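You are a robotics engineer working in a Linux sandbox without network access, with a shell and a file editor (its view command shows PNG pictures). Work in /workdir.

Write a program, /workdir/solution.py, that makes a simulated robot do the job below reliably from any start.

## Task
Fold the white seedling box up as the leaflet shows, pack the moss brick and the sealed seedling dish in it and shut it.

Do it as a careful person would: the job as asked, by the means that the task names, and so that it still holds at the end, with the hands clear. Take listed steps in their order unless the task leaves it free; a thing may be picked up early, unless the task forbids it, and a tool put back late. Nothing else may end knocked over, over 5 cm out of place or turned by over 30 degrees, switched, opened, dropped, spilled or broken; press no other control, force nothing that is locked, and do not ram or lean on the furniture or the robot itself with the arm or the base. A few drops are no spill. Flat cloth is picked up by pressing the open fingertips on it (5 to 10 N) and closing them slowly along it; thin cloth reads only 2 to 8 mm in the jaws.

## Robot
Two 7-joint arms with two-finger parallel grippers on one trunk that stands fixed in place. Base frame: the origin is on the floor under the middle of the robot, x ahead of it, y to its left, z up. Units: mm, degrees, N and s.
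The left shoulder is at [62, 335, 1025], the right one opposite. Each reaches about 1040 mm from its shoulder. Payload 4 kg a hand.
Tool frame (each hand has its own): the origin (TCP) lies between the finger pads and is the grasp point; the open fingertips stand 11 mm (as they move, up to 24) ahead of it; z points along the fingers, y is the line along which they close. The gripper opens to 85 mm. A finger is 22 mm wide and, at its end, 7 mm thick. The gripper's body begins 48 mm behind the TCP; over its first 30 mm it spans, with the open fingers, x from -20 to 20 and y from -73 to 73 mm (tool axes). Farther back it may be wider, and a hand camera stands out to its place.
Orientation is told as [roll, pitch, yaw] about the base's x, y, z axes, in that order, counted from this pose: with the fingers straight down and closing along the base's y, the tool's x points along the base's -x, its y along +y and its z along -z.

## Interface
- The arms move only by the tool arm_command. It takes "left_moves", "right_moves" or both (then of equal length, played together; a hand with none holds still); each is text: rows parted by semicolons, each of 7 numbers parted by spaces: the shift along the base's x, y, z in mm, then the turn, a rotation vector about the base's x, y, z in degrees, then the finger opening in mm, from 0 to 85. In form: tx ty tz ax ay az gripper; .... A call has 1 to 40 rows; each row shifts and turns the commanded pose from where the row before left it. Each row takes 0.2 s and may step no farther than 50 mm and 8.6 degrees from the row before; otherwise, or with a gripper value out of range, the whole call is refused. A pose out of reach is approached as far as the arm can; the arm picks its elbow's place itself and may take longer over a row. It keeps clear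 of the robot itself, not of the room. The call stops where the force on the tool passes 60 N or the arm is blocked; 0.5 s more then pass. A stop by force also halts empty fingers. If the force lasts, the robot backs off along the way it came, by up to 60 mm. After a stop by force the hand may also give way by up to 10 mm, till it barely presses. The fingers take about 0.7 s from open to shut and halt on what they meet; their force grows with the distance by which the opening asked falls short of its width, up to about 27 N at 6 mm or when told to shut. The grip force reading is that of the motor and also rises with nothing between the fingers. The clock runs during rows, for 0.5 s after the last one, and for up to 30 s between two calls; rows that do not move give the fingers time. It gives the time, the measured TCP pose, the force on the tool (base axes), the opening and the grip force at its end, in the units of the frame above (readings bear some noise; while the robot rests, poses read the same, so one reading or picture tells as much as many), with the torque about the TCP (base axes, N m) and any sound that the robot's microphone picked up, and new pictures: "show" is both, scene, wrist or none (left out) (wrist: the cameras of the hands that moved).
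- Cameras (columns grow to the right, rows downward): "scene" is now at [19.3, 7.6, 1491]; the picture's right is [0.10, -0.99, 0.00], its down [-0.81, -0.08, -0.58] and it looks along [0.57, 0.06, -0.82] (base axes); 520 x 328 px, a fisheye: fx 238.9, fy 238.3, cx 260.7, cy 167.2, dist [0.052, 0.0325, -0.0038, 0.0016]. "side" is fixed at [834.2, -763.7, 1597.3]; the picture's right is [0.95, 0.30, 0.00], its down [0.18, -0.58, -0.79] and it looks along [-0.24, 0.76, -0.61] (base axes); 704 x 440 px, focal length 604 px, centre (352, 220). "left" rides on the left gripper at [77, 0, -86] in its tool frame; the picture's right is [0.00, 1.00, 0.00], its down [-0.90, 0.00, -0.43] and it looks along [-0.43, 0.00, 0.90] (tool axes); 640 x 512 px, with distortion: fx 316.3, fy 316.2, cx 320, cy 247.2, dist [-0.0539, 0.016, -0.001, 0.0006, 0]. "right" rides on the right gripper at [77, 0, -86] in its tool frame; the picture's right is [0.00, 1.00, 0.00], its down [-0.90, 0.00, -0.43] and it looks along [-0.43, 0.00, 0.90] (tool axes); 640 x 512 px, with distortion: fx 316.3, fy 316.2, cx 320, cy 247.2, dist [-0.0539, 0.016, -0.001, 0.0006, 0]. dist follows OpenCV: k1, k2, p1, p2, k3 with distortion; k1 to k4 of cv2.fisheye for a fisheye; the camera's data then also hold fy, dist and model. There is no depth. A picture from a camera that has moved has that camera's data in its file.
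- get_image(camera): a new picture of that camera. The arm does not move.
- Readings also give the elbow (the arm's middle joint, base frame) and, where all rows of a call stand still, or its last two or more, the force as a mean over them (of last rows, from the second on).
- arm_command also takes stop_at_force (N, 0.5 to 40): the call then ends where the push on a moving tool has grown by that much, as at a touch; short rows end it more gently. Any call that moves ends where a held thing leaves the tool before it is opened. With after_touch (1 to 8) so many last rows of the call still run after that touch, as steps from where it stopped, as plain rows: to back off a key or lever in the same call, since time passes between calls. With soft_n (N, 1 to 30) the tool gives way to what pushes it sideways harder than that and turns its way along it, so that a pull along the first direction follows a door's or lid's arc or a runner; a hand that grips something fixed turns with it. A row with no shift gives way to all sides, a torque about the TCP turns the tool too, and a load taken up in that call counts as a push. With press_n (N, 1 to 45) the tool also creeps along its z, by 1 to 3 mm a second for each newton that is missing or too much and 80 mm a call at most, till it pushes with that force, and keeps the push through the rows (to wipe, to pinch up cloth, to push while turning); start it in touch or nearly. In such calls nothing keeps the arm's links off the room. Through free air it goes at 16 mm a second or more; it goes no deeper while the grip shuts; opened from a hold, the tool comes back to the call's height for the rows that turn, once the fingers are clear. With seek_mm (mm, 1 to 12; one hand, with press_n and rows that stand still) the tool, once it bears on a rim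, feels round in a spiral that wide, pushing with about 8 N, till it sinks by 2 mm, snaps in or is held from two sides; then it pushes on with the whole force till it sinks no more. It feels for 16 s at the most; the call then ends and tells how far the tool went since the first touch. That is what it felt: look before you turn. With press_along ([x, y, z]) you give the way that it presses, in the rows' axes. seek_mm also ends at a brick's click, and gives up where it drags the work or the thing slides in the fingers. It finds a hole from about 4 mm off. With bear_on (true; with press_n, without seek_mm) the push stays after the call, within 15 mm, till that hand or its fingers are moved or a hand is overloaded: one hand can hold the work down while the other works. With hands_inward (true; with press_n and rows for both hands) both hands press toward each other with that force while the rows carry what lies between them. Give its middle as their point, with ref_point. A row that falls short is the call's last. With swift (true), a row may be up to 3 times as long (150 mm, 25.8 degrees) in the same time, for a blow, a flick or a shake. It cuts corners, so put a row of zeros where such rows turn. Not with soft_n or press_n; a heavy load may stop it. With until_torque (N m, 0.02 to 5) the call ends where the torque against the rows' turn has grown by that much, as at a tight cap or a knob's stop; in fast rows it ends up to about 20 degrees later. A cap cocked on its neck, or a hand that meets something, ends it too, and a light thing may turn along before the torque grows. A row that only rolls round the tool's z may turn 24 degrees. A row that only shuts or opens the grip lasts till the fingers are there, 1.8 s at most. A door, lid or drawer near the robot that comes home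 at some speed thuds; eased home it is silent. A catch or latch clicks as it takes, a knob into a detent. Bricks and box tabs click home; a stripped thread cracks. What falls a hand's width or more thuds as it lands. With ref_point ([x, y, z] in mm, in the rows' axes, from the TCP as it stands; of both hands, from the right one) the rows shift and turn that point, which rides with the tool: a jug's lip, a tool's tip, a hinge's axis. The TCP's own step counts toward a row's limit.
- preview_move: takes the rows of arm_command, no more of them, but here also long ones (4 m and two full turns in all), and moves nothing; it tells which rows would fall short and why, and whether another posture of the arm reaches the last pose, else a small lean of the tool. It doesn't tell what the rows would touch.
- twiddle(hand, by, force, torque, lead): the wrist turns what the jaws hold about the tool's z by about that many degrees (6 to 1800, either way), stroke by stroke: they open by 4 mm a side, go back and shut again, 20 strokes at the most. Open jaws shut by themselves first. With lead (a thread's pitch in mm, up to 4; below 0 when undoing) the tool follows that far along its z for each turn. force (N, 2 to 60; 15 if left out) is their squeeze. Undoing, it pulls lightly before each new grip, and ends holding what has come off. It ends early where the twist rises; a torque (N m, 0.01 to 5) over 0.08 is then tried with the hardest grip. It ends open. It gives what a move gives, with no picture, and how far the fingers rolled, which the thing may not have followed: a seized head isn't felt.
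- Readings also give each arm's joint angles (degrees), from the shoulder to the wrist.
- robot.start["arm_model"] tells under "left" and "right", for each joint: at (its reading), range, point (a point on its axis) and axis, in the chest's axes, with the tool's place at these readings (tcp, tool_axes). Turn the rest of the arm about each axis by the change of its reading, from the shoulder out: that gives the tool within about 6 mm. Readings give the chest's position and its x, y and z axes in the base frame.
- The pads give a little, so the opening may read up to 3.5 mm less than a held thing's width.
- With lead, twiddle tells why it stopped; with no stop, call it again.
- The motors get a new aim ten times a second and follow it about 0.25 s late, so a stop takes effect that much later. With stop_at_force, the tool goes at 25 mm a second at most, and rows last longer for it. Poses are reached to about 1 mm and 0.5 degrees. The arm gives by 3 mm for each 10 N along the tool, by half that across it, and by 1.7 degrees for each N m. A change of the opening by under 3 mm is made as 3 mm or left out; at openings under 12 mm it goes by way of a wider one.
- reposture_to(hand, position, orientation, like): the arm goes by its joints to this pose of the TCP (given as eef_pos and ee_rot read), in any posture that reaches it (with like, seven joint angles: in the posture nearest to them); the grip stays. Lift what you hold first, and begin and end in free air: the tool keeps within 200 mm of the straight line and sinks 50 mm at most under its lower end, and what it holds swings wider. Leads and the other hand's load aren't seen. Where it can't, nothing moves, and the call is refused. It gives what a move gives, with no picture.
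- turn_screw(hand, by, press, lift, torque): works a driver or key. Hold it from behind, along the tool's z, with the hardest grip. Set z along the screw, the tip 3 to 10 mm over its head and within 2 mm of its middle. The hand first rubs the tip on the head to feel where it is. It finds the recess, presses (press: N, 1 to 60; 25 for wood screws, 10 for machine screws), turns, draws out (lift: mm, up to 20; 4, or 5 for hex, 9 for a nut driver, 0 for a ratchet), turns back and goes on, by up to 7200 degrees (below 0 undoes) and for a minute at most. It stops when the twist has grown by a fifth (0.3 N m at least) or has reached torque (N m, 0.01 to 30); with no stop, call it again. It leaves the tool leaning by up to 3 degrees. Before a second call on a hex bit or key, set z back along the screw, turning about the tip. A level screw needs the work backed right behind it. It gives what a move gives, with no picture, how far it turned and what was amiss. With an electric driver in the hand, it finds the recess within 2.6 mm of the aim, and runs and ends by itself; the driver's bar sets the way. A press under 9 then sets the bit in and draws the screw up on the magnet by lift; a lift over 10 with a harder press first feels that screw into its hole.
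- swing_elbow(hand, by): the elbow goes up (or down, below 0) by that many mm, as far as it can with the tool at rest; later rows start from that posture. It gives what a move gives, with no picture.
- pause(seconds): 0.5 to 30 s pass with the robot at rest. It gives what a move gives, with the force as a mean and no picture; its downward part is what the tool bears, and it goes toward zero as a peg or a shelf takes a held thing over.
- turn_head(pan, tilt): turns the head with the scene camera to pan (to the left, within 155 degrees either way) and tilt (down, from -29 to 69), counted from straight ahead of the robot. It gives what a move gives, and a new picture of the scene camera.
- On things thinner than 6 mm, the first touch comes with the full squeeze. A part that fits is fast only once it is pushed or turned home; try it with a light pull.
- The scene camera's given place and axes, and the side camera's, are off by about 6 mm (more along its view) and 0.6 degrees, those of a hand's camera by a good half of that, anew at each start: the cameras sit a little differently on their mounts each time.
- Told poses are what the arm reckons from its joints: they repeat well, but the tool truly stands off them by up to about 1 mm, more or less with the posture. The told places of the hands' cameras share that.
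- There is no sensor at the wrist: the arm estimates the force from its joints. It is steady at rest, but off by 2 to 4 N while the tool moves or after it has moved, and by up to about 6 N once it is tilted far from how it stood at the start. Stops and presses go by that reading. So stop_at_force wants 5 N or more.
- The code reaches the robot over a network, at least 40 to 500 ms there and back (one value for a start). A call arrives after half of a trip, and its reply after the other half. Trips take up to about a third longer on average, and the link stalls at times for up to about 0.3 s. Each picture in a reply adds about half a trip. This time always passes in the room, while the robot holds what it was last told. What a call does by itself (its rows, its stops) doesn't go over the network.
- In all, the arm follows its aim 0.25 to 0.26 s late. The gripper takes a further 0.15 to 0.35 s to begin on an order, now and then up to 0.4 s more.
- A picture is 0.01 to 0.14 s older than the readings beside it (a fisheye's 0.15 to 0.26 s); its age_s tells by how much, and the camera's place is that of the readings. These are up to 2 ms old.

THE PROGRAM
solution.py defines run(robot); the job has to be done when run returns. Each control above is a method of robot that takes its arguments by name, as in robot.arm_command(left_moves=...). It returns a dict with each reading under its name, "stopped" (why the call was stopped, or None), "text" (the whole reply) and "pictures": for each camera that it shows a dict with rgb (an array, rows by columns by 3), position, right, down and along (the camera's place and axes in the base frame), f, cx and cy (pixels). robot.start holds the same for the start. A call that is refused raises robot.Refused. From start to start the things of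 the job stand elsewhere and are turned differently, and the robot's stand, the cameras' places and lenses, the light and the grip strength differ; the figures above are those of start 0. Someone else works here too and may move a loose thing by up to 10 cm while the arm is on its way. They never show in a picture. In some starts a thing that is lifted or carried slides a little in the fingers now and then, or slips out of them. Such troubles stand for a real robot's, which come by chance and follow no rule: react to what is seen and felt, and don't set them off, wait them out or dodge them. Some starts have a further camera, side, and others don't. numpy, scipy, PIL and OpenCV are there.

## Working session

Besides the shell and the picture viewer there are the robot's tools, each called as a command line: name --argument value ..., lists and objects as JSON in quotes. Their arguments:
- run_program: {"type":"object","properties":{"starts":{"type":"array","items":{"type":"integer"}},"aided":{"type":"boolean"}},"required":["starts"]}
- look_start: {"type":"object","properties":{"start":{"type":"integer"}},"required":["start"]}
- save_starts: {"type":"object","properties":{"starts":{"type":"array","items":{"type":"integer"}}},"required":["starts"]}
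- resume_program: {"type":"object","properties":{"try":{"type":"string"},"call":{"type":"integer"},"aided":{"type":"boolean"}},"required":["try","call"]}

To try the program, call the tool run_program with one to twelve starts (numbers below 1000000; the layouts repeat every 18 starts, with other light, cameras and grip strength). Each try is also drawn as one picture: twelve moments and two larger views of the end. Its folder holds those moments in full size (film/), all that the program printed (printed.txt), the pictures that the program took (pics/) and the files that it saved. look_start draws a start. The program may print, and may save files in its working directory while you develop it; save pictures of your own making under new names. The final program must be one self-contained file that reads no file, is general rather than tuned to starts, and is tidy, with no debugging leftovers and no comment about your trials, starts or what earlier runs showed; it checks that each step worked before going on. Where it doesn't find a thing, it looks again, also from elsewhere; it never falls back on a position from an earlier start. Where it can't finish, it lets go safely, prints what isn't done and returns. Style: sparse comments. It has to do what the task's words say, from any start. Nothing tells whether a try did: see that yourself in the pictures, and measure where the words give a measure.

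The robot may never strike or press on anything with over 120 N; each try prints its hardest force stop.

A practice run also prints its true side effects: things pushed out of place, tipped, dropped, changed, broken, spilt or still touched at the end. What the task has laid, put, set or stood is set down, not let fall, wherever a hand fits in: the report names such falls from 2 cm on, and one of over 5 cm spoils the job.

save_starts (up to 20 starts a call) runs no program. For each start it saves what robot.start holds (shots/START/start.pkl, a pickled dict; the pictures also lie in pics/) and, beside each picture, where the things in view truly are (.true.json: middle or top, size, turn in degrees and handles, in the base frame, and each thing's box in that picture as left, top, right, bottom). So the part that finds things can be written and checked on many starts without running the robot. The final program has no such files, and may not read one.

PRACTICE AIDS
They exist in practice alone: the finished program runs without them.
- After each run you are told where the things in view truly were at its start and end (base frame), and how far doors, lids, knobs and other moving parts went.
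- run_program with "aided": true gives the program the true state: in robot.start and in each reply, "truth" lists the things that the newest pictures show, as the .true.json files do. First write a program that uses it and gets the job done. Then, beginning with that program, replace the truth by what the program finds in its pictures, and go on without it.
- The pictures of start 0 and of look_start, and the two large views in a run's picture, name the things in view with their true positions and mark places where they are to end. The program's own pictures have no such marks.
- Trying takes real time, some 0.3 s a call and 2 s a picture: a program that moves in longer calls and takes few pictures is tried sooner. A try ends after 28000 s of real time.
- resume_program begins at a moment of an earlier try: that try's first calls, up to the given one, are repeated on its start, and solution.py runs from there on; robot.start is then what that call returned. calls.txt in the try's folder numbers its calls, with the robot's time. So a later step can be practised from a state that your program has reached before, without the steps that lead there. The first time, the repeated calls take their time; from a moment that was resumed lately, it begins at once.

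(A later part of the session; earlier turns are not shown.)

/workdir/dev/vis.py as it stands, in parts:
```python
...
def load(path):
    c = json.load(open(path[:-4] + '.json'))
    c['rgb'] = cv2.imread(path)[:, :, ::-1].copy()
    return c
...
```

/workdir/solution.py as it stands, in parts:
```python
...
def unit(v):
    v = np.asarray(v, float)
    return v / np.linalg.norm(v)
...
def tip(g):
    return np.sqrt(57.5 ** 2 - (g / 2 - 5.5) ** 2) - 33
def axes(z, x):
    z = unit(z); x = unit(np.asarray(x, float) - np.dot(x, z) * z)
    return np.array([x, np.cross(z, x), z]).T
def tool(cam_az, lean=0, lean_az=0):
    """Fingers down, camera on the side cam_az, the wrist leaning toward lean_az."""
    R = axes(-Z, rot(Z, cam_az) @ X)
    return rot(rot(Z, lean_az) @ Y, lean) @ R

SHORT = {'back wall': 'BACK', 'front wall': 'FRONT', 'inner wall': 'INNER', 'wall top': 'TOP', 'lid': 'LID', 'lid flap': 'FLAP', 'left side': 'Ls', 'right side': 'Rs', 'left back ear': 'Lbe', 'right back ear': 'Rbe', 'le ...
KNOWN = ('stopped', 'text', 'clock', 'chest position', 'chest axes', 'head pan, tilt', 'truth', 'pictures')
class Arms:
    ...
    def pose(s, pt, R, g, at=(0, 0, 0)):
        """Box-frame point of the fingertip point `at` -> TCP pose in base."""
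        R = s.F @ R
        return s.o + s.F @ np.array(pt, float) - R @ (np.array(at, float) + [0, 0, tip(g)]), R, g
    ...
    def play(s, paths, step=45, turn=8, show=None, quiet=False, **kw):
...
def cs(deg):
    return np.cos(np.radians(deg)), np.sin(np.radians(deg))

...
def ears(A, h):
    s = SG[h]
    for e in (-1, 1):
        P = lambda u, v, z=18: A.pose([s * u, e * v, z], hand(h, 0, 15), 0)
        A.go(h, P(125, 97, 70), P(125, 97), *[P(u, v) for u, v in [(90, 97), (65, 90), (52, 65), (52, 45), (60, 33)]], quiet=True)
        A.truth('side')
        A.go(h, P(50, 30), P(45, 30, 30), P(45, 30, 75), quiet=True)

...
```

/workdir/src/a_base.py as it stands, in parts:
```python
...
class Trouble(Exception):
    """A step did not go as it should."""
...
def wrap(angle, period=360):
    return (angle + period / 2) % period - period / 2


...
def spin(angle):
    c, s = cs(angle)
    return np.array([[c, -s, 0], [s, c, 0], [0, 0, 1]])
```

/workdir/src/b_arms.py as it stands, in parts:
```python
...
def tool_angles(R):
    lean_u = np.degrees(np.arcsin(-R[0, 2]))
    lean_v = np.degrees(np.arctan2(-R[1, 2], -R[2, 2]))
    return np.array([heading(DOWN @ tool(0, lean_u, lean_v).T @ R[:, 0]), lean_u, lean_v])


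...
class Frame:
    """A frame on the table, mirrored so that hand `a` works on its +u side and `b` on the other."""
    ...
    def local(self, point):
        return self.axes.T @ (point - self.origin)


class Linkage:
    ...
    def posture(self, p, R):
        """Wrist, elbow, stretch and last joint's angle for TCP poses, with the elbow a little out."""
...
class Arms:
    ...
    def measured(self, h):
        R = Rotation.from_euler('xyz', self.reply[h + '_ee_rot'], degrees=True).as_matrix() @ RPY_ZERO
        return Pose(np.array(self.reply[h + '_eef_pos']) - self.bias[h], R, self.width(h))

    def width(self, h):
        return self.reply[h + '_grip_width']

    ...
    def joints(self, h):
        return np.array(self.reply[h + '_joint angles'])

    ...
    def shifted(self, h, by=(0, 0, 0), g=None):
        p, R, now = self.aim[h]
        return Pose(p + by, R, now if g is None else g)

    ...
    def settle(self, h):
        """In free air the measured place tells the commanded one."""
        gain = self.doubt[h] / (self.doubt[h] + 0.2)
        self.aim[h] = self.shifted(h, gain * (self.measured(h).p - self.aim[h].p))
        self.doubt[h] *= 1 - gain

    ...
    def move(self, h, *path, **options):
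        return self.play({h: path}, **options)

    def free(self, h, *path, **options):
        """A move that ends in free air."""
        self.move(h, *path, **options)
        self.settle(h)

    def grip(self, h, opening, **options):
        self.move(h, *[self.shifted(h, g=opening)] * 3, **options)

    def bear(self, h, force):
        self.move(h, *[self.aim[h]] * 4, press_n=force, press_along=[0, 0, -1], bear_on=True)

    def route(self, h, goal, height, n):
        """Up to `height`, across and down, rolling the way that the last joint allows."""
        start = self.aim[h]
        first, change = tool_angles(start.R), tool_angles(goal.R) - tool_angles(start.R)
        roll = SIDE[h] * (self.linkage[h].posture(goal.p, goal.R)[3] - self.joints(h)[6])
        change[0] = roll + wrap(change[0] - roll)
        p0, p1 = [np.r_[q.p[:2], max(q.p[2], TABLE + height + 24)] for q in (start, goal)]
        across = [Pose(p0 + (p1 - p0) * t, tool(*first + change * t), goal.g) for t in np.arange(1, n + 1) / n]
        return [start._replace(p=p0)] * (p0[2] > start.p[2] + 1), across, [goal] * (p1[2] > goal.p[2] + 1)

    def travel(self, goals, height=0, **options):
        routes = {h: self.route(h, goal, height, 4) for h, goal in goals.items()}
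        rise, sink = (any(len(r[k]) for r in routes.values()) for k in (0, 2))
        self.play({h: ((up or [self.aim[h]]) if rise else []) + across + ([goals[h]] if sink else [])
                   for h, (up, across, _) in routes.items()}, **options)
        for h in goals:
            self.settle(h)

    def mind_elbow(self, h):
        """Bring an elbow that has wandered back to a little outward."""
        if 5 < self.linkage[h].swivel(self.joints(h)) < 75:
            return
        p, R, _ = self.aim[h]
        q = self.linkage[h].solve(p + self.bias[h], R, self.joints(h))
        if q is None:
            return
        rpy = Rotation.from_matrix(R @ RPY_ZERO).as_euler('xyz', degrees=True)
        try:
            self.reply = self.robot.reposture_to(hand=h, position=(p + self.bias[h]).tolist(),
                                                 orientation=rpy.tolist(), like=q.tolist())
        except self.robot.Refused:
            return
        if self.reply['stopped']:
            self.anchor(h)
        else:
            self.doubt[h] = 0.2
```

```bash
cd /workdir/src && cat > c_box.py <<'E'

# ---------------------------------------------------------------- the box

HALF_U, HALF_V, WALL, RIDGE, INNER_WALL = 86.5, 66.5, 41.0, 7.0, 38.0
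LID_U, LID, WING, FLAP, CARD = 82.0, 122.8, 33.0, 32.7, 2.8
LID_FOLD = HALF_V + WALL
FLAP_FOLD = LID_FOLD + LID

Panel = namedtuple('Panel', 'parent fold outward corners cut')


def blank_panels():
    """Each panel as it lies flat: its fold, its corners and which of its edges are cut."""
    def whole(parent, fold, outward, half, cut):
        corners = half + [(-u, v) for u, v in half[::-1]]
        return Panel(parent, fold, outward, corners, cut + cut[-2::-1] + '0')

    panels = {
        'floor': whole(None, (0, 0), (0, 1), [(HALF_U, -HALF_V), (HALF_U, HALF_V)], '00'),
        'front': whole('floor', (0, -HALF_V), (0, -1), [(87.3, -HALF_V), (87.3, -107.5)], '10'),
        'top': whole('front', (0, -107.5), (0, -1), [(85, -107.5), (85, -114.5)], '00'),
        'inner': whole('top', (0, -114.5), (0, -1), [(83, -114.5), (80, -152.5)], '10'),
        'back': whole('floor', (0, HALF_V), (0, 1), [(HALF_U, HALF_V), (HALF_U, LID_FOLD)], '10'),
        'lid': whole('back', (0, LID_FOLD), (0, 1), [(LID_U, LID_FOLD), (LID_U, FLAP_FOLD)], '00'),
        'flap': whole('lid', (0, FLAP_FOLD), (0, 1), [(77, FLAP_FOLD), (66, FLAP_FOLD + FLAP)], '11'),
    }
    for h, s in SIDE.items():
        def half(parent, fold, outward, corners, cut):
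            return Panel(parent, (s * fold[0], fold[1]), (s * outward[0], outward[1]),
                         [(s * u, v) for u, v in corners], cut)
        panels[h + ' side'] = half('floor', (HALF_U, 0), (1, 0), [
            (HALF_U, -63.2), (127.5, -63.2), (127.5, 63.2), (HALF_U, 63.2)], '0100')
        panels[h + ' front ear'] = half(h + ' side', (0, -63.2), (0, -1), [
            (88.5, -63.2), (88.5, -115), (115.5, -115), (125.5, -95), (125.5, -63.2)], '11110')
        panels[h + ' back ear'] = half(h + ' side', (0, 63.2), (0, 1), [
            (88.5, 63.2), (88.5, 110.5), (117.5, 110.5), (125.5, 91), (125.5, 63.2)], '11110')
        panels[h + ' wing'] = half('lid', (LID_U, 0), (1, 0), [
            (LID_U, 112), (88, 114), (105, 130), (115, 150), (115, 211), (LID_U, 223)], '011110')
    return panels


PANELS = blank_panels()


class Box:
    """Where the box is and how far each panel is folded. Tipped, it lies on its back wall."""

    def __init__(self, place):
        self.place = np.array(place, float)
        self.angle = dict.fromkeys(PANELS, 0.0)
        self.tipped = False

    def least(self, ending):
        return min(angle for name, angle in self.angle.items() if name.endswith(ending))

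E
cat > f_steps.py <<'E'

# ---------------------------------------------------------------- folding

TIP_CORNERS = np.array([[x, s * y, z] for x in (-11, 11) for s in (-1, 1) for y, z in ((7, 0), (13, -6))], float)


def first_corner(R, normal):
    """The corner of the shut fingertips that first meets a face with this normal."""
    return TIP_CORNERS[np.argmin(TIP_CORNERS @ R.T @ normal)]


def front_point(front, top, inner, along, off=1.5):
    """(v, z) of a point on the outside of the inner front wall."""
    v, z = -HALF_V, CARD / 2
    for angle, length in ((front, WALL), (front + top, RIDGE), (front + top + inner, along)):
        c, s = cs(angle)
        v, z = v - length * c, z + length * s
    return v - off * s, z - off * c


def lid_point(*parts):
    """(v, z) of a point on the outside of the lid or its flap, from (angle, length) of each panel."""
    v, z, total = HALF_V, CARD / 2, 0
    for angle, length in parts:
        total += angle
        c, s = cs(total)
        v, z = v + length * c, z + length * s
    return np.array([v + CARD / 2 * s, z - CARD / 2 * c])


class Folder:
    """The folds, each written for hand `a` on the +u side of a mirrored frame."""

    def __init__(self, arms, eyes):
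        self.arms, self.eyes = arms, eyes

    @property
    def box(self):
        return self.eyes.box

    def frame(self, a):
        return Frame(self.box.place, a)

    def look(self, a, *hands, **expected):
        self.eyes.look(hands or SIDE, {name.replace('_', ' '): angle for name, angle in expected.items()})
        return self.frame(a)

    def home(self, a, v=30, height=150):
        w = self.frame(a)
        self.arms.travel({w.a: w(135, v, height, tool(0, 10)), w.b: w(-135, v, height, tool(180, -10))}, height - 30)
        for h in SIDE:
            self.arms.mind_elbow(h)

    def hold(self, h, pose, force):
        """Come down on the card, feeling for anything in the way, and keep it pressed to the table."""
        self.arms.move(h, pose._replace(p=np.r_[pose.p[:2], self.arms.aim[h].p[2]]))
        if self.arms.move(h, pose, stop_at_force=12) and self.arms.measured(h).p[2] > pose.p[2] + 6:
            raise Trouble('something is under the holding hand')
        self.arms.bear(h, force)

    def pinned(self, a, *hands):
        """The frame of a box that is held; it must still be where the holding hand expected it."""
        before = self.box.place.copy()
        w = self.look(a, *hands)
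        if np.hypot(*(self.box.place - before)[:2]) > 9 or abs(wrap(self.box.place[2] - before[2])) > 6:
            raise Trouble('the box has been moved')
        return w

    def let_go(self, h, rise=85):
        g = min(85, self.arms.aim[h].g + 8)
        self.arms.free(h, self.arms.shifted(h, 15 * Z, g), self.arms.shifted(h, rise * Z, g))

    def crease(self, h, at, width, start, end):
        """Raise a flat panel by its edge, then bend it to `end`. at(r, z, lean): r runs out from the fold."""
        arms = self.arms
        if start < 22:
            arms.move(h, at(width + 8, 70), at(width + 5, 8), at(width + 3.5, -2))
            arc = [at(3.5 + width * cs(t)[0], width * cs(t)[1]) for t in range(8, 49, 8)]
            inward = unit(at(0, 0).p - at(10, 0).p)
            arms.move(h, *[at(width + 3.5, -2)] * 6, *arc, press_n=15, press_along=inward.tolist())
            arms.free(h, at(width + 12, 26))
        else:
            arms.move(h, at(width + 12, 70))

        def against(t):
            c, s = cs(t)
            if t <= 90:
                return at((width - 3 * c) * c + 1.5 * s, width * s - 11, max(0, t - 50) / 4)
            r = width - 11
            return at(r * c + 1.5 * s, 1.5 + r * s - 1.5 * c, np.clip(min((t - 50) / 4, (170 - t) / 2), 0, 20))

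        arms.move(h, at(width + 8, 2), *map(against, range(20, end, 10)), against(end), against(end))
        back = [against(t) for t in (150, 120, 100, 85) if t < end]
        arms.free(h, *back, at(15 if end > 160 else 40, 35, 15), at(40, 90, 10))

    def fold_side(self, a):
        w = self.frame(a)
        holder = tool(180, -22)
        self.arms.travel({w.a: w(150, 0, 100, tool(0)), w.b: w(-35, 0, 90, holder, 50, OUTER)}, 85)
        w = self.look(a)
        self.hold(w.b, w(-35, 0, 7, holder, 50, OUTER), 36)
        w = self.pinned(a, a)
        self.crease(a, lambda r, z, lean=0: w(HALF_U + r, 0, z, tool(0, lean), 0, INNER),
                    WALL, self.box.angle[a + ' side'], 140)
        self.let_go(w.b)
        self.eyes.look([a], {a + ' side': 66})

    def fold_ears(self, a):
        arms, w = self.arms, self.frame(a)
        holder, R = tool(180, -25), tool(0, 15)
        arms.travel({w.a: w(125, 0, 100, R), w.b: w(-40, 0, 90, holder, 20, OUTER)}, 85)
        w = self.look(a)
        self.hold(w.b, w(-40, 0, 7, holder, 20, OUTER), 36)
        w = self.pinned(a, a)
        for end, name in ((-1, a + ' front ear'), (1, a + ' back ear')):
            if self.box.angle[name] > 84:
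                continue
            sweep = [(125, 97), (90, 97), (65, 90), (52, 65), (52, 45), (60, 33), (68, 28), (73, 28), (50, 24)]
            arms.free(a, w(125, end * 97, 75, R), *[w(u, end * v, 18, R) for u, v in sweep],
                      w(45, end * 24, 30, R), w(45, end * 24, 75, R))
        arms.move(a, w(110, 0, 100, R))
        self.let_go(w.b)
        self.eyes.look([a], {a + ' front ear': 90, a + ' back ear': 90})

    def raise_front(self, a):
        """Pry the inner wall off the table, then lift the front wall by it."""
        arms, w = self.arms, self.frame(a)
        holder = tool(90, 0, 30)

        def at(v, z, lean=0):
            return w(0, v, z, tool(90, 0, -lean), 0, OUTER)

        arms.travel({w.a: at(-165, 100), w.b: w(0, 5, 100, holder, 44, OUTER)}, 90)
        w = self.look(a)
        self.hold(w.b, w(0, 5, 7, holder, 44, OUTER), 42)
        w = self.pinned(a)
        if self.box.angle['inner'] < 18:
            arms.move(a, at(-162, 8), at(-158, -1.5), at(-152, -1.5), at(-143, -1.5))
            was = 0
            for angles, dip in (((0, 0, 0, 4, 10, 18, 26), 5), ((32, 38, 44, 50), 32), ((56, 62, 68, 74), 55)):
                arc = [w.way(0, -39 * (cs(t)[0] - cs(was)[0]), 39 * (cs(t)[1] - cs(was)[1])) for t in angles]
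                arms.move(a, *[arms.shifted(a, by) for by in arc], press_n=18,
                          press_along=w.way(0, cs(dip)[0], -cs(dip)[1]).tolist())
                was = angles[-1]
            arms.free(a, at(-150, 45), at(-175, 40))

        def lift(front, top, inner, back=0):
            if front + top + inner < 70:
                v, z = front_point(front, top, inner, INNER_WALL, 0) + 14 * np.array([cs(20)[1], -cs(20)[0]])
            else:
                v, z = front_point(front, top, inner, 24)
            return at(v - back, z, 20)

        arms.free(a, *[lift(*q) for q in [(0, 2, 29, 12), (0, 2, 29), (2, 4, 40), (12, 6, 42), (25, 7, 43), (40, 8, 44),
                                          (55, 8, 45), (68, 8, 46), (76, 8, 46), (76, 8, 46), (55, 6, 40), (30, 3, 29, 10)]],
                  at(-150, 110, 10))
        self.let_go(w.b, 90)
        self.eyes.look(SIDE, {'front': 33, 'inner': 30, 'top': 4})

    def hold_ears(self, a):
        """Stand both sides up and keep them so by pressing on the back ears."""
        arms, w = self.arms, self.frame(a)

        def on_ear(side, up):
            c, s = cs(side)
            return w(46 - (HALF_U + 33 * c - 41 * s), 64, CARD / 2 + 33 * s + 41 * c + up, tool(90, 0, 12), 85)

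        def on_side(u, z):
            return w(u, 10, z, tool(0, 15), 0, INNER)

        arms.travel({w.a: on_side(125, 100), w.b: on_ear(63, 55)}, 95)
        w = self.look(a)
        start = self.box.angle[w.b + ' side']
        arms.play({w.b: [on_ear(start, up) for up in (40, 10, -3)], w.a: [on_side(120, 80), on_side(120, 25), on_side(106, 25)]})
        arms.play({w.b: [on_ear(side, -3) for side in np.linspace(start, 90, 5)[1:]],
                   w.a: [on_side(u, 25) for u in (98, 93, 88, 85)]})
        arms.bear(w.b, 20)
        arms.free(a, on_side(110, 30), on_side(120, 100))

    def roll_front(self, a):
        """Roll the front wall over the ears, squeeze it flat and press its tabs into the slots."""
        arms = self.arms
        self.hold_ears(a)
        w = self.frame(a)
        arms.travel({a: w(60, -110, 110, tool(0, 12))}, 90)
        self.eyes.look([a], {'left side': 91, 'right side': 91, 'front': 22})
        w = self.frame(a)

        def roll(front, top, inner, along, off=1.5, back=15):
            R = tool(0, 12, back)
            c, s = cs(front + top + inner)
            corner = first_corner(R, np.array([0, -s, -c]))
            return w(25 + (R @ corner)[0], *front_point(front, top, inner, along, off), R, 0, corner)

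        def straddle(v, z, g, back=0, u=25, out=8):
            return w(u, v, z, tool(0, out, back), g)

        arms.move(a, w(25, -175, 80, tool(0, 12)), w(25, -172, 40, tool(0, 12)), roll(26, 3, 29, 24, 8, 0),
                  *[roll(*q) for q in [(40, 5, 38, 28, 1.5, 0), (55, 7, 42, 31, 1.5, 0), (72, 9, 47, 30, 1.5, 0),
                                       (88, 11, 50, 28, 1.5, 5), (90, 10, 50, 13), (90, 20, 56, 12, -1), (90, 32, 58, 14, -3),
                                       (90, 46, 58, 17, -3), (90, 62, 58, 9, -3), (90, 78, 58, 10, -4)] for _ in range(2)])
        self.note('rolled', a)
        for q in [(-41, 47, 0, 10), (-48, 48, 14, 10), (-55, 49, 24, 10), (-61, 50, 32, 10), (-61, 38, 30, 3),
                  (-60, 34, 19), (-60, 27, 16), (-61, 21, 13, 0, 35, 15), (-61.5, 17, 13, 0, 45, 22)]:
            arms.move(a, straddle(*q), straddle(*q))
        arms.grip(a, 0)
        self.note('squeezed', a)
        if not 6 < arms.width(a) < 12:
            raise Trouble('the front wall is not between the fingers')
        self.let_go(w.b, 55)
        R = tool(90, -20)
        arms.free(w.b, w(-40, 40, 95, tool(90, -15, 8)), w(-40, -60, 75, R), w(-40, -60, 54, R))
        arms.move(a, arms.shifted(a, -3 * Z))
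        for force in (25, 45):
            arms.bear(w.b, force)
            self.note('press', w.b)
        arms.grip(a, 26)
        self.note('open', w.b)
        arms.free(w.b, arms.shifted(w.b, 50 * Z))
        arms.free(a, arms.shifted(a, w.way(20, 0, 75)))
        self.eyes.look(SIDE, {'front': 89, 'top': 85, 'inner': 95})

    def raise_back(self, a):
        """Hold the back wall down and tip the tray up against it."""
        arms, w = self.arms, self.frame(a)
        holder, R = tool(90, 0, 36), tool(90, 0, -20)

        def on_front(angle, far=131, high=30):
            c, s = cs(angle)
            return w(0, HALF_V - far * c + high * s, CARD / 2 + far * s + high * c, R, 0, OUTER)

        arms.travel({w.a: on_front(0, 150, 100), w.b: w(0, 103, 90, holder, 40, OUTER)}, 90)
        w = self.look(a)
        self.hold(w.b, w(0, 103, 7, holder, 40, OUTER), 30)
        w = self.pinned(a)
        arms.free(a, on_front(0, 150, 70), on_front(0, 145), *[on_front(t) for t in range(0, 91, 5)], on_front(90),
                  *[on_front(t, 134) for t in (80, 70, 60, 50, 42)], on_front(40, 175))
        self.box.tipped = True
        self.let_go(w.b, 110)
        self.eyes.look(SIDE, {'back': 37})

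    def fold_wing(self, a):
        w = self.frame(a)
        holder = tool(180, -25)
        self.arms.travel({w.a: w(140, 180, 100, tool(0)), w.b: w(-35, 180, 90, holder, 30, OUTER)}, 85)
        w = self.look(a)
        self.hold(w.b, w(-35, 180, 7, holder, 30, OUTER), 36)
        w = self.pinned(a, a)
        self.crease(a, lambda r, z, lean=0: w(LID_U + r, 180, z, tool(0, lean), 0, INNER),
                    WING, self.box.angle[a + ' wing'], 185)
        self.let_go(w.b)
        self.eyes.look([a], {a + ' wing': 91})

    def fold_flap(self, a):
        """Only a light crease: the flap's spring is what keeps the lid shut."""
        w = self.frame(a)
        holder = tool(0, 30)
        self.arms.travel({w.b: w(-30, 270, 100, tool(90)), w.a: w(32, 155, 90, holder, 20, OUTER)}, 85)
        w = self.look(a)
        self.hold(w.a, w(32, 155, 7, holder, 20, OUTER), 36)
        w = self.pinned(a, w.b)
        self.crease(w.b, lambda r, z, lean=0: w(-18, FLAP_FOLD + r, z, tool(90, 0, lean), 0, INNER),
                    FLAP, self.box.angle['flap'], 100)
        self.arms.travel({w.b: w(-110, 220, 110, tool(135))})
        self.let_go(w.a)
        self.eyes.look(SIDE, {'flap': 47})

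    def set_tray_down(self, h):
        arms, w = self.arms, self.frame(h)
        R = tool(90)
        arms.travel({h: w(0, 60, 160, R)}, 150)
        arms.move(h, w(0, 28, 60, R))
        arms.move(h, w(0, 28, 5, R), step=6)
        self.box.tipped = False
        arms.free(h, w(0, 0, 140, R))

    def shut_lid(self, a):
        arms, w = self.arms, self.frame(a)
        b, upright = w.b, tool(90, 0, 6)

        def on_side(out, g):
            return w(HALF_U, -35 - out * cs(25)[1], 26 + out * cs(25)[0], tool(270, 0, -25), g)

        def behind(back, lid, along=110, shift=(0, 0)):
            return w(-45, *lid_point((back, WALL), (lid, along)) + shift, upright, 0, INNER)

        def on_corner(lid):
            return behind(90, lid, 124.2, (-9, -0.5))

        def on_flap(lid, flap, up=0):
            v, z = lid_point((90, WALL), (lid, LID), (flap, 20))
            return w(35, v, z + up, tool(270, 10, -10), 0, INNER)

        def backstop(v, z):
            return w(0, v, z, tool(90, 0, 12), 80, INNER)

        arms.travel({a: on_side(90, 30), b: w(-60, 215, 190, upright)}, 170)
        w = self.look(a)
        arms.move(a, on_side(0, 30))
        arms.grip(a, 0)
        arms.move(a, arms.shifted(a, -4 * Z))
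        start = self.box.angle['back']
        arms.move(b, behind(start, 0, 124, (20, 70)), behind(start, 0, 124, (20, -14)),
                  *[behind(t, 0, 124, (0, -14)) for t in np.linspace(start, 87, 8)],
                  *[behind(90, t) for t in range(0, 39, 6)], behind(90, 37, 117), behind(90, 38, 125), on_corner(38), on_corner(38))
        self.note('seated', b)
        arms.grip(a, 20)
        arms.free(a, on_side(40, 20), w(150, -100, 110, tool(270, 0, -25)))
        arms.move(b, on_corner(44), on_corner(50))
        self.note('50', b)
        arms.move(a, w(120, -90, 150, tool(270, 5, -14)), on_flap(50, 47, 25), on_flap(51, 58))
        self.note('taken', a)
        arms.move(b, arms.shifted(b, w.way(0, 5, 20)), w(-45, 60, 140, tool(90, 0, 12), 80),
                  backstop(90, 80), backstop(78, 32), backstop(67.5, 32))
        self.note('backstop', b)
        for q in [(56, 72), (62, 84), (68, 96), (72, 104), (76, 104), (78, 103)]:
            arms.move(a, on_flap(*q))
            self.note('tuck', a)
        arms.move(a, arms.shifted(a, w.way(0, -8, 1)))
        arms.move(a, arms.shifted(a, w.way(0, -4, 30)), w(20, -45, 80, tool(270)))
        self.note('off', a)
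        if arms.move(a, w(20, -45, 42, tool(270)), stop_at_force=25) and arms.tip(a)[2] > TABLE + 50:
            raise Trouble('the flap is not inside the front wall')
        self.note('down', a)
        arms.play({a: [w(20, -45, 60, tool(270)), w(20, -65, 130, tool(270))], b: [backstop(90, 40), backstop(100, 130)]})
        self.eyes.look(SIDE, {'back': 88, 'lid': 92, 'flap': 87})

    def slide(self, goal, flat):
        """Press on the card with a fingertip of each hand and carry it over the table."""
        arms, start = self.arms, self.box.place
        turn = wrap(goal[2] - start[2])
        centre, azimuth, apart = (54 * Y, 35, 55) if flat else (0 * Y, 0, 46)
        line = -90 - turn / 2 if flat else start[2]
        first = np.r_[start[:2] + (spin(start[2]) @ centre)[:2], line]
        last = np.r_[goal[:2] + (spin(goal[2]) @ centre)[:2], line + turn]
        R = tool(azimuth, 19)
        corner = first_corner(R, Z) * [1, azimuth > 0, 1]

        def both(t, z):
            return {h: Frame(first + (last - first) * t, h)(apart, 0, z, R, 0, corner) for h in SIDE}

        arms.travel(both(0, 90), 85)
        self.look('right')
        for h in SIDE:
            arms.move(h, both(0, 20)[h])
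            arms.move(h, both(0, -8)[h], stop_at_force=6)
            self.note('touch', h, corner)
        n = int(max(np.hypot(*(last - first)[:2]) / 12, abs(turn) / 5)) + 1
        arms.play({h: [both(t, CARD)[h] for t in np.linspace(0, 1, n + 1)] for h in SIDE}, press_n=10, press_along=[0, 0, -1])
        for h in SIDE:
            self.note('slid', h, corner)
        arms.play({h: [both(1, 20)[h], both(1, 100)[h]] for h in SIDE})
        for h in SIDE:
            arms.settle(h)
        self.box.place = np.array(goal, float)
        self.look('right')

E
cat > x_dev.py <<'E'

# ---- dev only
import pickle
np.set_printoptions(precision=1, suppress=True, linewidth=200)
TN = {'back wall': 'back', 'front wall': 'front', 'inner wall': 'inner', 'wall top': 'top', 'lid flap': 'flap', 'left lid wing': 'left wing', 'right lid wing': 'right wing'}
def sh(k): return ''.join(x[0] for x in k.split()) if ' ' in k else k[:3].upper()
class Tap:
    """Wraps the robot: keeps truth and logs."""
    def __init__(s, robot):
        s._r, s.start, s.Refused = robot, robot.start, robot.Refused
        s.T, s.was, s.log, s.n, s.fresh = {}, {}, [], 0, set()
        s.take(robot.start)
    def take(s, r):
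        for t in r.get('truth') or []:
            k = t['name'].replace('white seedling box', '').strip(); k = TN.get(k, k)
            s.T[k] = t; s.fresh.add(k)
    def __getattr__(s, name):
        f = getattr(s._r, name)
        def call(**kw):
            r = f(**kw); s.n += 1
            s.take(r)
            if r.get('stopped') and 'as much as' not in r['stopped']: print('  STOP', s.n, r['stopped'][:90])
            for l in r['text'].split('\n'):
                if 'short by' in l or any(x in l.lower() for x in ('sound', 'click', 'thud', 'heard')): print('  !!', s.n, l[:170])
            return r
        return call
    def state(s):
        T = s.T
        ang = {k: t['now'] for k, t in T.items() if 'now' in t}
        b = T['']; yaw = b['yaw']; tipped = b['tilt'] > 12
        if tipped:
            k, d = ('lid', 107.5) if 'lid' in s.fresh else ('back', 66.5)
            c = np.array(T[k]['pivot'], float) - spin(yaw) @ [0, d, 0]
        else: c = b['centre']
        return np.array([c[0], c[1], yaw], float), tipped, ang
    def changes(s):
        pl, tp, ang = s.state()
        out = ' '.join('%s %.0f' % (sh(k), a) for k, a in sorted(ang.items()) if abs(a - s.was.get(k, 0)) > 1.9)
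        s.was.update({k: a for k, a in ang.items() if abs(a - s.was.get(k, 0)) > 1.9})
        if np.abs(pl - s.was.get('pl', 0)).max() > 1.1: out = '@%.0f,%.0f,%.0f ' % tuple(pl) + out; s.was['pl'] = pl
        return out
    def wide(s):
        s.fresh = set()
        s.get_image(camera='side' if 'side' in s.start['pictures'] else 'scene')
class TrueEyes:
    def __init__(s, tap, arms):
        s.tap, s.arms = tap, arms
        if '' not in tap.T: tap.wide()
        pl, tp, ang = tap.state(); s.box = Box(pl); s.box.tipped = tp; s.box.angle.update(ang)
    def look(s, hands, expected):
        s.tap.fresh = set()
        pics = {h: s.tap.get_image(camera=h)['pictures'][h] for h in hands}
        if not s.tap.fresh >= {''} | set(expected): s.tap.wide()
        pl, tp, ang = s.tap.state()
        rec = dict(prior=(s.box.place.copy(), s.box.tipped, dict(s.box.angle)), expected=expected, true=(pl, tp, ang), fresh=s.tap.fresh,
                   things={k: t for k, t in s.tap.T.items() if 'now' not in t}, aim={h: tuple(s.arms.measured(h)) for h in SIDE}, n=s.tap.n,
                   pics={h: {**p, 'rgb': cv2.imencode('.png', p['rgb'])[1]} for h, p in pics.items()})
        with open('looks.pkl', 'ab') as f: pickle.dump(rec, f)
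        s.box.place, s.box.tipped = pl, tp; s.box.angle.update(ang)
        c = s.tap.changes()
        if c: print(' look', s.tap.n, c)
VERBOSE = [0]
def note(self, what, h, edge=MIDDLE):
    if not VERBOSE[0]: return
    w = self.frame('right'); tap = self.arms.robot
    if VERBOSE[0] > 1: tap.wide()
    print('  ', tap.n, what, h[0], w.local(self.arms.tip(h, edge)), w.axes.T @ self.arms.force(h), 'g', self.arms.width(h), tap.changes() if VERBOSE[0] > 1 else '')
Folder.note = note
def dev(robot, g=None):
    tap = Tap(robot); arms = Arms(tap)
    for h in SIDE:
        if arms.aim[h].g < 2: arms.aim[h] = arms.aim[h]._replace(g=0)
    return Folder(arms, TrueEyes(tap, arms))
E
cat > ../mk.sh <<'E'
#!/bin/bash
cd /workdir; cat src/[a-g]_*.py src/x_dev.py - > solution.py
E
chmod +x ../mk.sh; cd ..; ./mk.sh <<'E'
import time
def run(robot):
    t0 = time.time()
    F = dev(robot); A = F.arms
    VERBOSE[0] = 1
    F.home('right', height=220)
    F.look('right')
    F.slide(np.array([450, 120, -85.]), True)
    for h in SIDE: F.fold_side(h)
    for h in SIDE: F.fold_ears(h)
    F.raise_front('right')
    VERBOSE[0] = 2
    F.roll_front('right')
    print(time.time() - t0, A.reply['clock'])
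E
```

```text
(no output)
```

run_program --starts '[13]' --aided true

```text
start 13: the program crashed; ended at 0 s after 0 calls; force stops 0; side effects: none; picture: runs/057_start13/film.png
truly, at the start (base frame, mm): white seedling box middle [478.0, 129.0, 741.0], turned -78.0 degrees; moss brick middle [712.0, -54.0, 748.0], turned 27.0 degrees; white seedling box inside top [479.0, 129.0, 743.0], turned -78.0 degrees; sealed seedling dish middle [546.0, -74.0, 748.0], turned 115.0 degrees; white seedling box right side middle [500.0, 24.0, 741.0], turned to 0.0 degrees (shut 90.0, open 0.0); red vent plug middle [728.0, -170.0, 750.0], turned 135.0 degrees; white seedling box right front ear middle [413.0, 6.0, 741.0], turned to -0.0 degrees (shut 90.0, open 0.0); white seedling box left side middle [456.0, 234.0, 741.0], turned to 0.0 degrees (shut 90.0, open 0.0); white seedling box right back ear middle [584.0, 42.0, 741.0], turned to 0.0 degrees (shut 90.0, open 0.0); white seedling box left back ear middle [541.0, 251.0, 741.0], turned to 0.0 degrees (shut 90.0, open 0.0); white seedling box left front ear middle [369.0, 216.0, 741.0], turned to -0.0 degrees (shut 90.0, open 0.0); white seedling box back wall middle [563.0, 147.0, 741.0], turned to -0.0 degrees (shut 90.0, open 0.0); red vent plug middle [774.0, -216.0, 750.0], turned 135.0 degrees; white seedling box left lid wing middle [626.0, 259.0, 741.0], turned to 0.0 degrees (shut 90.0, open 0.0); white seedling box front wall middle [392.0, 111.0, 741.0], turned to -0.0 degrees (shut 90.0, open 0.0); white seedling box right lid wing middle [666.0, 69.0, 741.0], turned to 0.0 degrees (shut 90.0, open 0.0)
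truly, at the end (base frame, mm): white seedling box middle [478.0, 129.0, 741.0], turned -78.0 degrees; moss brick middle [712.0, -54.0, 748.0], turned 27.0 degrees; white seedling box inside top [479.0, 129.0, 743.0], turned -78.0 degrees; sealed seedling dish middle [546.0, -74.0, 748.0], turned 115.0 degrees; white seedling box right side middle [500.0, 24.0, 741.0], turned to 0.0 degrees (shut 90.0, open 0.0); red vent plug middle [728.0, -170.0, 750.0], turned 135.0 degrees; white seedling box right front ear middle [413.0, 6.0, 741.0], turned to -0.0 degrees (shut 90.0, open 0.0); white seedling box left side middle [456.0, 234.0, 741.0], turned to 0.0 degrees (shut 90.0, open 0.0); white seedling box right back ear middle [584.0, 42.0, 741.0], turned to 0.0 degrees (shut 90.0, open 0.0); white seedling box left back ear middle [541.0, 251.0, 741.0], turned to 0.0 degrees (shut 90.0, open 0.0); white seedling box left front ear middle [369.0, 216.0, 741.0], turned to -0.0 degrees (shut 90.0, open 0.0); white seedling box back wall middle [563.0, 147.0, 741.0], turned to -0.0 degrees (shut 90.0, open 0.0); red vent plug middle [774.0, -216.0, 750.0], turned 135.0 degrees; white seedling box left lid wing middle [626.0, 259.0, 741.0], turned to 0.0 degrees (shut 90.0, open 0.0); white seedling box front wall middle [392.0, 111.0, 741.0], turned to -0.0 degrees (shut 90.0, open 0.0); white seedling box right lid wing middle [666.0, 69.0, 741.0], turned to 0.0 degrees (shut 90.0, open 0.0)
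truly, parts that move: white seedling box right side turns from 90 (shut) to 0 (open) degrees: 0 at the start, 0 to 0 on the way, 0 at the end; white seedling box right front ear turns from 90 (shut) to 0 (open) degrees: -0 at the start, -0 to -0 on the way, -0 at the end; white seedling box left side turns from 90 (shut) to 0 (open) degrees: 0 at the start, 0 to 0 on the way, 0 at the end; white seedling box right back ear turns from 90 (shut) to 0 (open) degrees: 0 at the start, 0 to 0 on the way, 0 at the end; white seedling box left back ear turns from 90 (shut) to 0 (open) degrees: 0 at the start, 0 to 0 on the way, 0 at the end; white seedling box left front ear turns from 90 (shut) to 0 (open) degrees: -0 at the start, -0 to -0 on the way, -0 at the end; white seedling box back wall turns from 90 (shut) to 0 (open) degrees: -0 at the start, -0 to -0 on the way, -0 at the end; white seedling box left lid wing turns from 90 (shut) to 0 (open) degrees: 0 at the start, 0 to 0 on the way, 0 at the end
Traceback (most recent call last):
  File "solution.py", line 787, in run
    F.home('right', height=220)
    ~~~~~~^^^^^^^^^^^^^^^^^^^^^
  File "solution.py", line 401, in home
    self.arms.travel({w.a: w(135, v, height, tool(0, 10)), w.b: w(-135, v, height, tool(180, -10))}, height - 30)
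    ~~~~~~~~~~~~~~~~^^^^^^^^^^^^^^^^^^^^^^^^^^^^^^^^^^^^^^^^^^^^^^^^^^^^^^^^^^^^^^^^^^^^^^^^^^^^^^^^^^^^^^^^^^^^^
  File "solution.py", line 271, in travel
    routes = {h: self.route(h, goal, height, 4) for h, goal in goals.items()}
                 ~~~~~~~~~~^^^^^^^^^^^^^^^^^^^^
  File "solution.py", line 268, in route
    return [start._replace(p=p0)] * (p0[2] > start.p[2] + 1), across, [goal] * (p1[2] > goal.p[2] + 1)
           ~~~~~~~~~~~~~~~~~~~~~~~^~~~~~~~~~~~~~~~~~~~~~~~~~
TypeError: can't multiply sequence by non-int of type 'numpy.bool'
```

```bash
cd /workdir && python3 - <<'E'
s=open('src/b_arms.py').read()
a=s.index("    def route(self"); b=s.index("    def mind_elbow")
s=s[:a]+'''    def route(self, h, goal, height):
        """Up to `height`, across and down, rolling the way that the last joint allows."""
        start = self.aim[h]
        first, change = tool_angles(start.R), tool_angles(goal.R) - tool_angles(start.R)
        roll = SIDE[h] * (self.linkage[h].posture(goal.p, goal.R)[3] - self.joints(h)[6])
        change[0] = roll + wrap(change[0] - roll)
        p0, p1 = [np.r_[q.p[:2], max(q.p[2], TABLE + height + 24)] for q in (start, goal)]
        across = [Pose(p0 + (p1 - p0) * t, tool(*first + change * t), goal.g) for t in (0.25, 0.5, 0.75, 1)]
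        return [start._replace(p=p0), *across, goal]

    def travel(self, goals, height=0, **options):
        self.play({h: self.route(h, goal, height) for h, goal in goals.items()}, **options)
        for h in goals:
            self.settle(h)

'''+s[b:]
open('src/b_arms.py','w').write(s)
E
cat > dev/mock.py <<'E'
import sys, pickle, json, glob, runpy, numpy as np
from scipy.spatial.transform import Rotation as Rot
n=int(sys.argv[1]) if len(sys.argv)>1 else 13
M=runpy.run_path('/workdir/solution.py')
class Robot:
    class Refused(Exception): pass
    def __init__(s):
        s.start=pickle.load(open(f'/workdir/shots/{n}/start.pkl','rb'))
        s.start['truth']=[t for f in glob.glob(f'/workdir/shots/{n}/pics/*.true.json') for t in json.load(open(f))['things']]
        s.r=dict(s.start); s.A=M['Arms'](s); s.rows=0
    def upd(s,h,p,R,g):
        s.r[h+'_eef_pos']=list(p); s.r[h+'_ee_rot']=list(Rot.from_matrix(R@M['RPY_ZERO']).as_euler('xyz',degrees=True))
        if g is not None: s.r[h+'_grip_width']=max(g,9.2) if g<1 and p[2]<800 else g
        _,_,st,roll=s.A.linkage[h].posture(p,R)
        s.r[h+'_joint angles']=list(s.r[h+'_joint angles'][:6])+[roll]
        if st>720 or abs(roll)>170: print('  mock:',h,'stretch %.0f roll %.0f'%(st,roll),p.round())
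    def arm_command(s,**kw):
        for h in ('left','right'):
            if h+'_moves' in kw:
                rows=np.array([[float(x) for x in r.split()] for r in kw[h+'_moves'].split(';')])
                assert len(rows)<=40 and np.linalg.norm(rows[:,:3],axis=1).max()<=50 and np.linalg.norm(rows[:,3:6],axis=1).max()<=8.6 and 0<=rows[:,6].min() and rows[:,6].max()<=85
                p=np.array(s.r[h+'_eef_pos']); R=Rot.from_euler('xyz',s.r[h+'_ee_rot'],degrees=True).as_matrix()@M['RPY_ZERO']
                for r in rows: p=p+r[:3]; R=Rot.from_rotvec(r[3:6],degrees=True).as_matrix()@R
                s.upd(h,p,R,rows[-1,6])
        json.dumps(kw); s.r['clock']+=0.2*len(rows)+0.5
        return dict(s.r)
    def __getattr__(s,k): return lambda **kw: (json.dumps(kw),dict(s.r))[1]
import os; os.chdir('/tmp')
M['run'](Robot())
E
./mk.sh <<'E'
import time
def run(robot):
    t0 = time.time()
    F = dev(robot); A = F.arms
    VERBOSE[0] = 1
    F.home('right', height=220)
    F.look('right')
    F.slide(np.array([450, 120, -85.]), True)
    for h in SIDE: F.fold_side(h)
    for h in SIDE: F.fold_ears(h)
    F.raise_front('right')
    VERBOSE[0] = 2
    F.roll_front('right')
    print(time.time() - t0, A.reply['clock'])
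E
python3 dev/mock.py 13 2>&1 | tail -8
```

```text
   11 slid r [62.5  9.7  2.6] [0. 0. 0.] g 9.2 
   11 slid l [-33.   48.    5.2] [0. 0. 0.] g 9.2 
   95 rolled r [ 25.  -48.3  34. ] [0. 0. 0.] g 9.2 
   106 squeezed r [ 45.  -61.5  17. ] [0. 0. 0.] g 9.2 
   111 press l [-40. -60.  54.] [0. 0. 0.] g 0.0 
   113 press l [-40. -60.  54.] [0. 0. 0.] g 0.0 
   115 open l [-40. -60.  54.] [0. 0. 0.] g 0.0 
0.9139230251312256 128.20000000000005
```

run_program --starts '[13]' --aided true

```text
start 13: the program crashed; ended at 26 s after 13 calls; force stops 1, the hardest at 60 N; side effects: seedling box is still touched; picture: runs/058_start13/film.png
truly, at the start (base frame, mm): white seedling box middle [478.0, 129.0, 741.0], turned -78.0 degrees; moss brick middle [712.0, -54.0, 748.0], turned 27.0 degrees; white seedling box inside top [479.0, 129.0, 743.0], turned -78.0 degrees; sealed seedling dish middle [546.0, -74.0, 748.0], turned 115.0 degrees; white seedling box right side middle [500.0, 24.0, 741.0], turned to 0.0 degrees (shut 90.0, open 0.0); red vent plug middle [728.0, -170.0, 750.0], turned 135.0 degrees; white seedling box right front ear middle [413.0, 6.0, 741.0], turned to -0.0 degrees (shut 90.0, open 0.0); white seedling box left side middle [456.0, 234.0, 741.0], turned to 0.0 degrees (shut 90.0, open 0.0); white seedling box right back ear middle [584.0, 42.0, 741.0], turned to 0.0 degrees (shut 90.0, open 0.0); white seedling box left back ear middle [541.0, 251.0, 741.0], turned to 0.0 degrees (shut 90.0, open 0.0); white seedling box left front ear middle [369.0, 216.0, 741.0], turned to -0.0 degrees (shut 90.0, open 0.0); white seedling box back wall middle [563.0, 147.0, 741.0], turned to -0.0 degrees (shut 90.0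, open 0.0); red vent plug middle [774.0, -216.0, 750.0], turned 135.0 degrees; white seedling box left lid wing middle [626.0, 259.0, 741.0], turned to 0.0 degrees (shut 90.0, open 0.0); white seedling box front wall middle [392.0, 111.0, 741.0], turned to -0.0 degrees (shut 90.0, open 0.0); white seedling box right lid wing middle [666.0, 69.0, 741.0], turned to 0.0 degrees (shut 90.0, open 0.0)
truly, at the end (base frame, mm): white seedling box middle [464.0, 123.0, 741.0], turned -81.0 degrees; moss brick middle [712.0, -54.0, 748.0], turned 27.0 degrees; white seedling box inside top [466.0, 123.0, 743.0], turned -81.0 degrees; sealed seedling dish middle [546.0, -74.0, 748.0], turned 115.0 degrees; white seedling box back wall middle [550.0, 136.0, 742.0], turned to 0.1 degrees (shut 90.0, open 0.0); white seedling box left back ear middle [533.0, 242.0, 742.0], turned to 1.1 degrees (shut 90.0, open 0.0); white seedling box right side middle [480.0, 17.0, 742.0], turned to 0.4 degrees (shut 90.0, open 0.0); white seedling box right back ear middle [566.0, 30.0, 742.0], turned to 0.6 degrees (shut 90.0, open 0.0); white seedling box left side middle [448.0, 229.0, 742.0], turned to 0.7 degrees (shut 90.0, open 0.0); white seedling box lid middle [631.0, 149.0, 742.0], turned to -0.1 degrees (shut 90.0, open 0.0); white seedling box left lid wing middle [619.0, 245.0, 742.0], turned to 0.0 degrees (shut 90.0, open 0.0); white seedling box front wall middle [378.0, 110.0, 742.0], turned to 0.2 degrees (shut 90.0, open 0.0); white seedling box right lid wing middle [649.0, 53.0, 742.0], turned to 0.0 degrees (shut 90.0, open 0.0); white seedling box right front ear middle [393.0, 4.0, 742.0], turned to -0.0 degrees (shut 90.0, open 0.0); white seedling box left front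 ear middle [360.0, 215.0, 742.0], turned to 0.0 degrees (shut 90.0, open 0.0); white seedling box wall top middle [354.0, 106.0, 742.0], turned to -0.0 degrees (shut 90.0, open 0.0)
truly, parts that move: white seedling box right side turns from 90 (shut) to 0 (open) degrees: 0 at the start, 0 to 0.4 on the way, 0.4 at the end; white seedling box right front ear turns from 90 (shut) to 0 (open) degrees: -0 at the start, -0 to -0 on the way, -0 at the end; white seedling box left side turns from 90 (shut) to 0 (open) degrees: 0 at the start, 0 to 0.7 on the way, 0.7 at the end; white seedling box right back ear turns from 90 (shut) to 0 (open) degrees: 0 at the start, 0 to 0.6 on the way, 0.6 at the end; white seedling box left back ear turns from 90 (shut) to 0 (open) degrees: 0 at the start, 0 to 1.1 on the way, 1.1 at the end; white seedling box left front ear turns from 90 (shut) to 0 (open) degrees: -0 at the start, -0 to -0 on the way, 0 at the end; white seedling box back wall turns from 90 (shut) to 0 (open) degrees: -0 at the start, -0 to 0.1 on the way, 0.1 at the end; white seedling box left lid wing turns from 90 (shut) to 0 (open) degrees: 0 at the start, 0 to 0 on the way, 0 at the end
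 look 5 @478,129,-78 
   10 touch r [54.3 45.2  1.9] [ 2.1 -1.1  3.3] g 0.0 
   12 touch l [-45.1  71.6   4.4] [ 0.3 -0.6  2. ] g 0.0 
  STOP 13 stopped in row 4 (right hand): the force on the tool passed its limit at 60 N (the reading
Traceback (most recent call last):
  File "solution.py", line 786, in run
    F.slide(np.array([450, 120, -85.]), True)
    ~~~~~~~^^^^^^^^^^^^^^^^^^^^^^^^^^^^^^^^^^
  File "solution.py", line 697, in slide
    arms.play({h: [both(t, CARD)[h] for t in np.linspace(0, 1, n + 1)] for h in SIDE}, press_n=10, press_along=[0, 0, -1])
    ~~~~~~~~~^^^^^^^^^^^^^^^^^^^^^^^^^^^^^^^^^^^^^^^^^^^^^^^^^^^^^^^^^^^^^^^^^^^^^^^^^^^^^^^^^^^^^^^^^^^^^^^^^^^^^^^^^^^^^
  File "solution.py", line 243, in play
    raise Trouble(stopped or 'a pose is out of reach')
<run_path>.Trouble: stopped in row 4 (right hand): the force on the tool passed its limit at 60 N (the readings are from after the stop); the commanded pose is now the measured one
```

```bash
cd /workdir && ./mk.sh <<'E'
def run(robot):
    F = dev(robot); A = F.arms
    VERBOSE[0] = 2
    for dz, d in ((-1, [-20, 0, 0]), (0, [20, 20, 0]), (-1.5, [0, -30, 0]), (0, [-20, 0, 0])):
        A.play({h: [A.shifted(h, dz * Z)] * 2 for h in SIDE})
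        for h in SIDE: F.note('press', h)
        A.play({h: [A.shifted(h, np.array(d))] for h in SIDE}, step=6)
        for h in SIDE: F.note('slid', h)
    A.play({h: [A.shifted(h, 50 * Z)] for h in SIDE})
E
```

```text
(no output)
```

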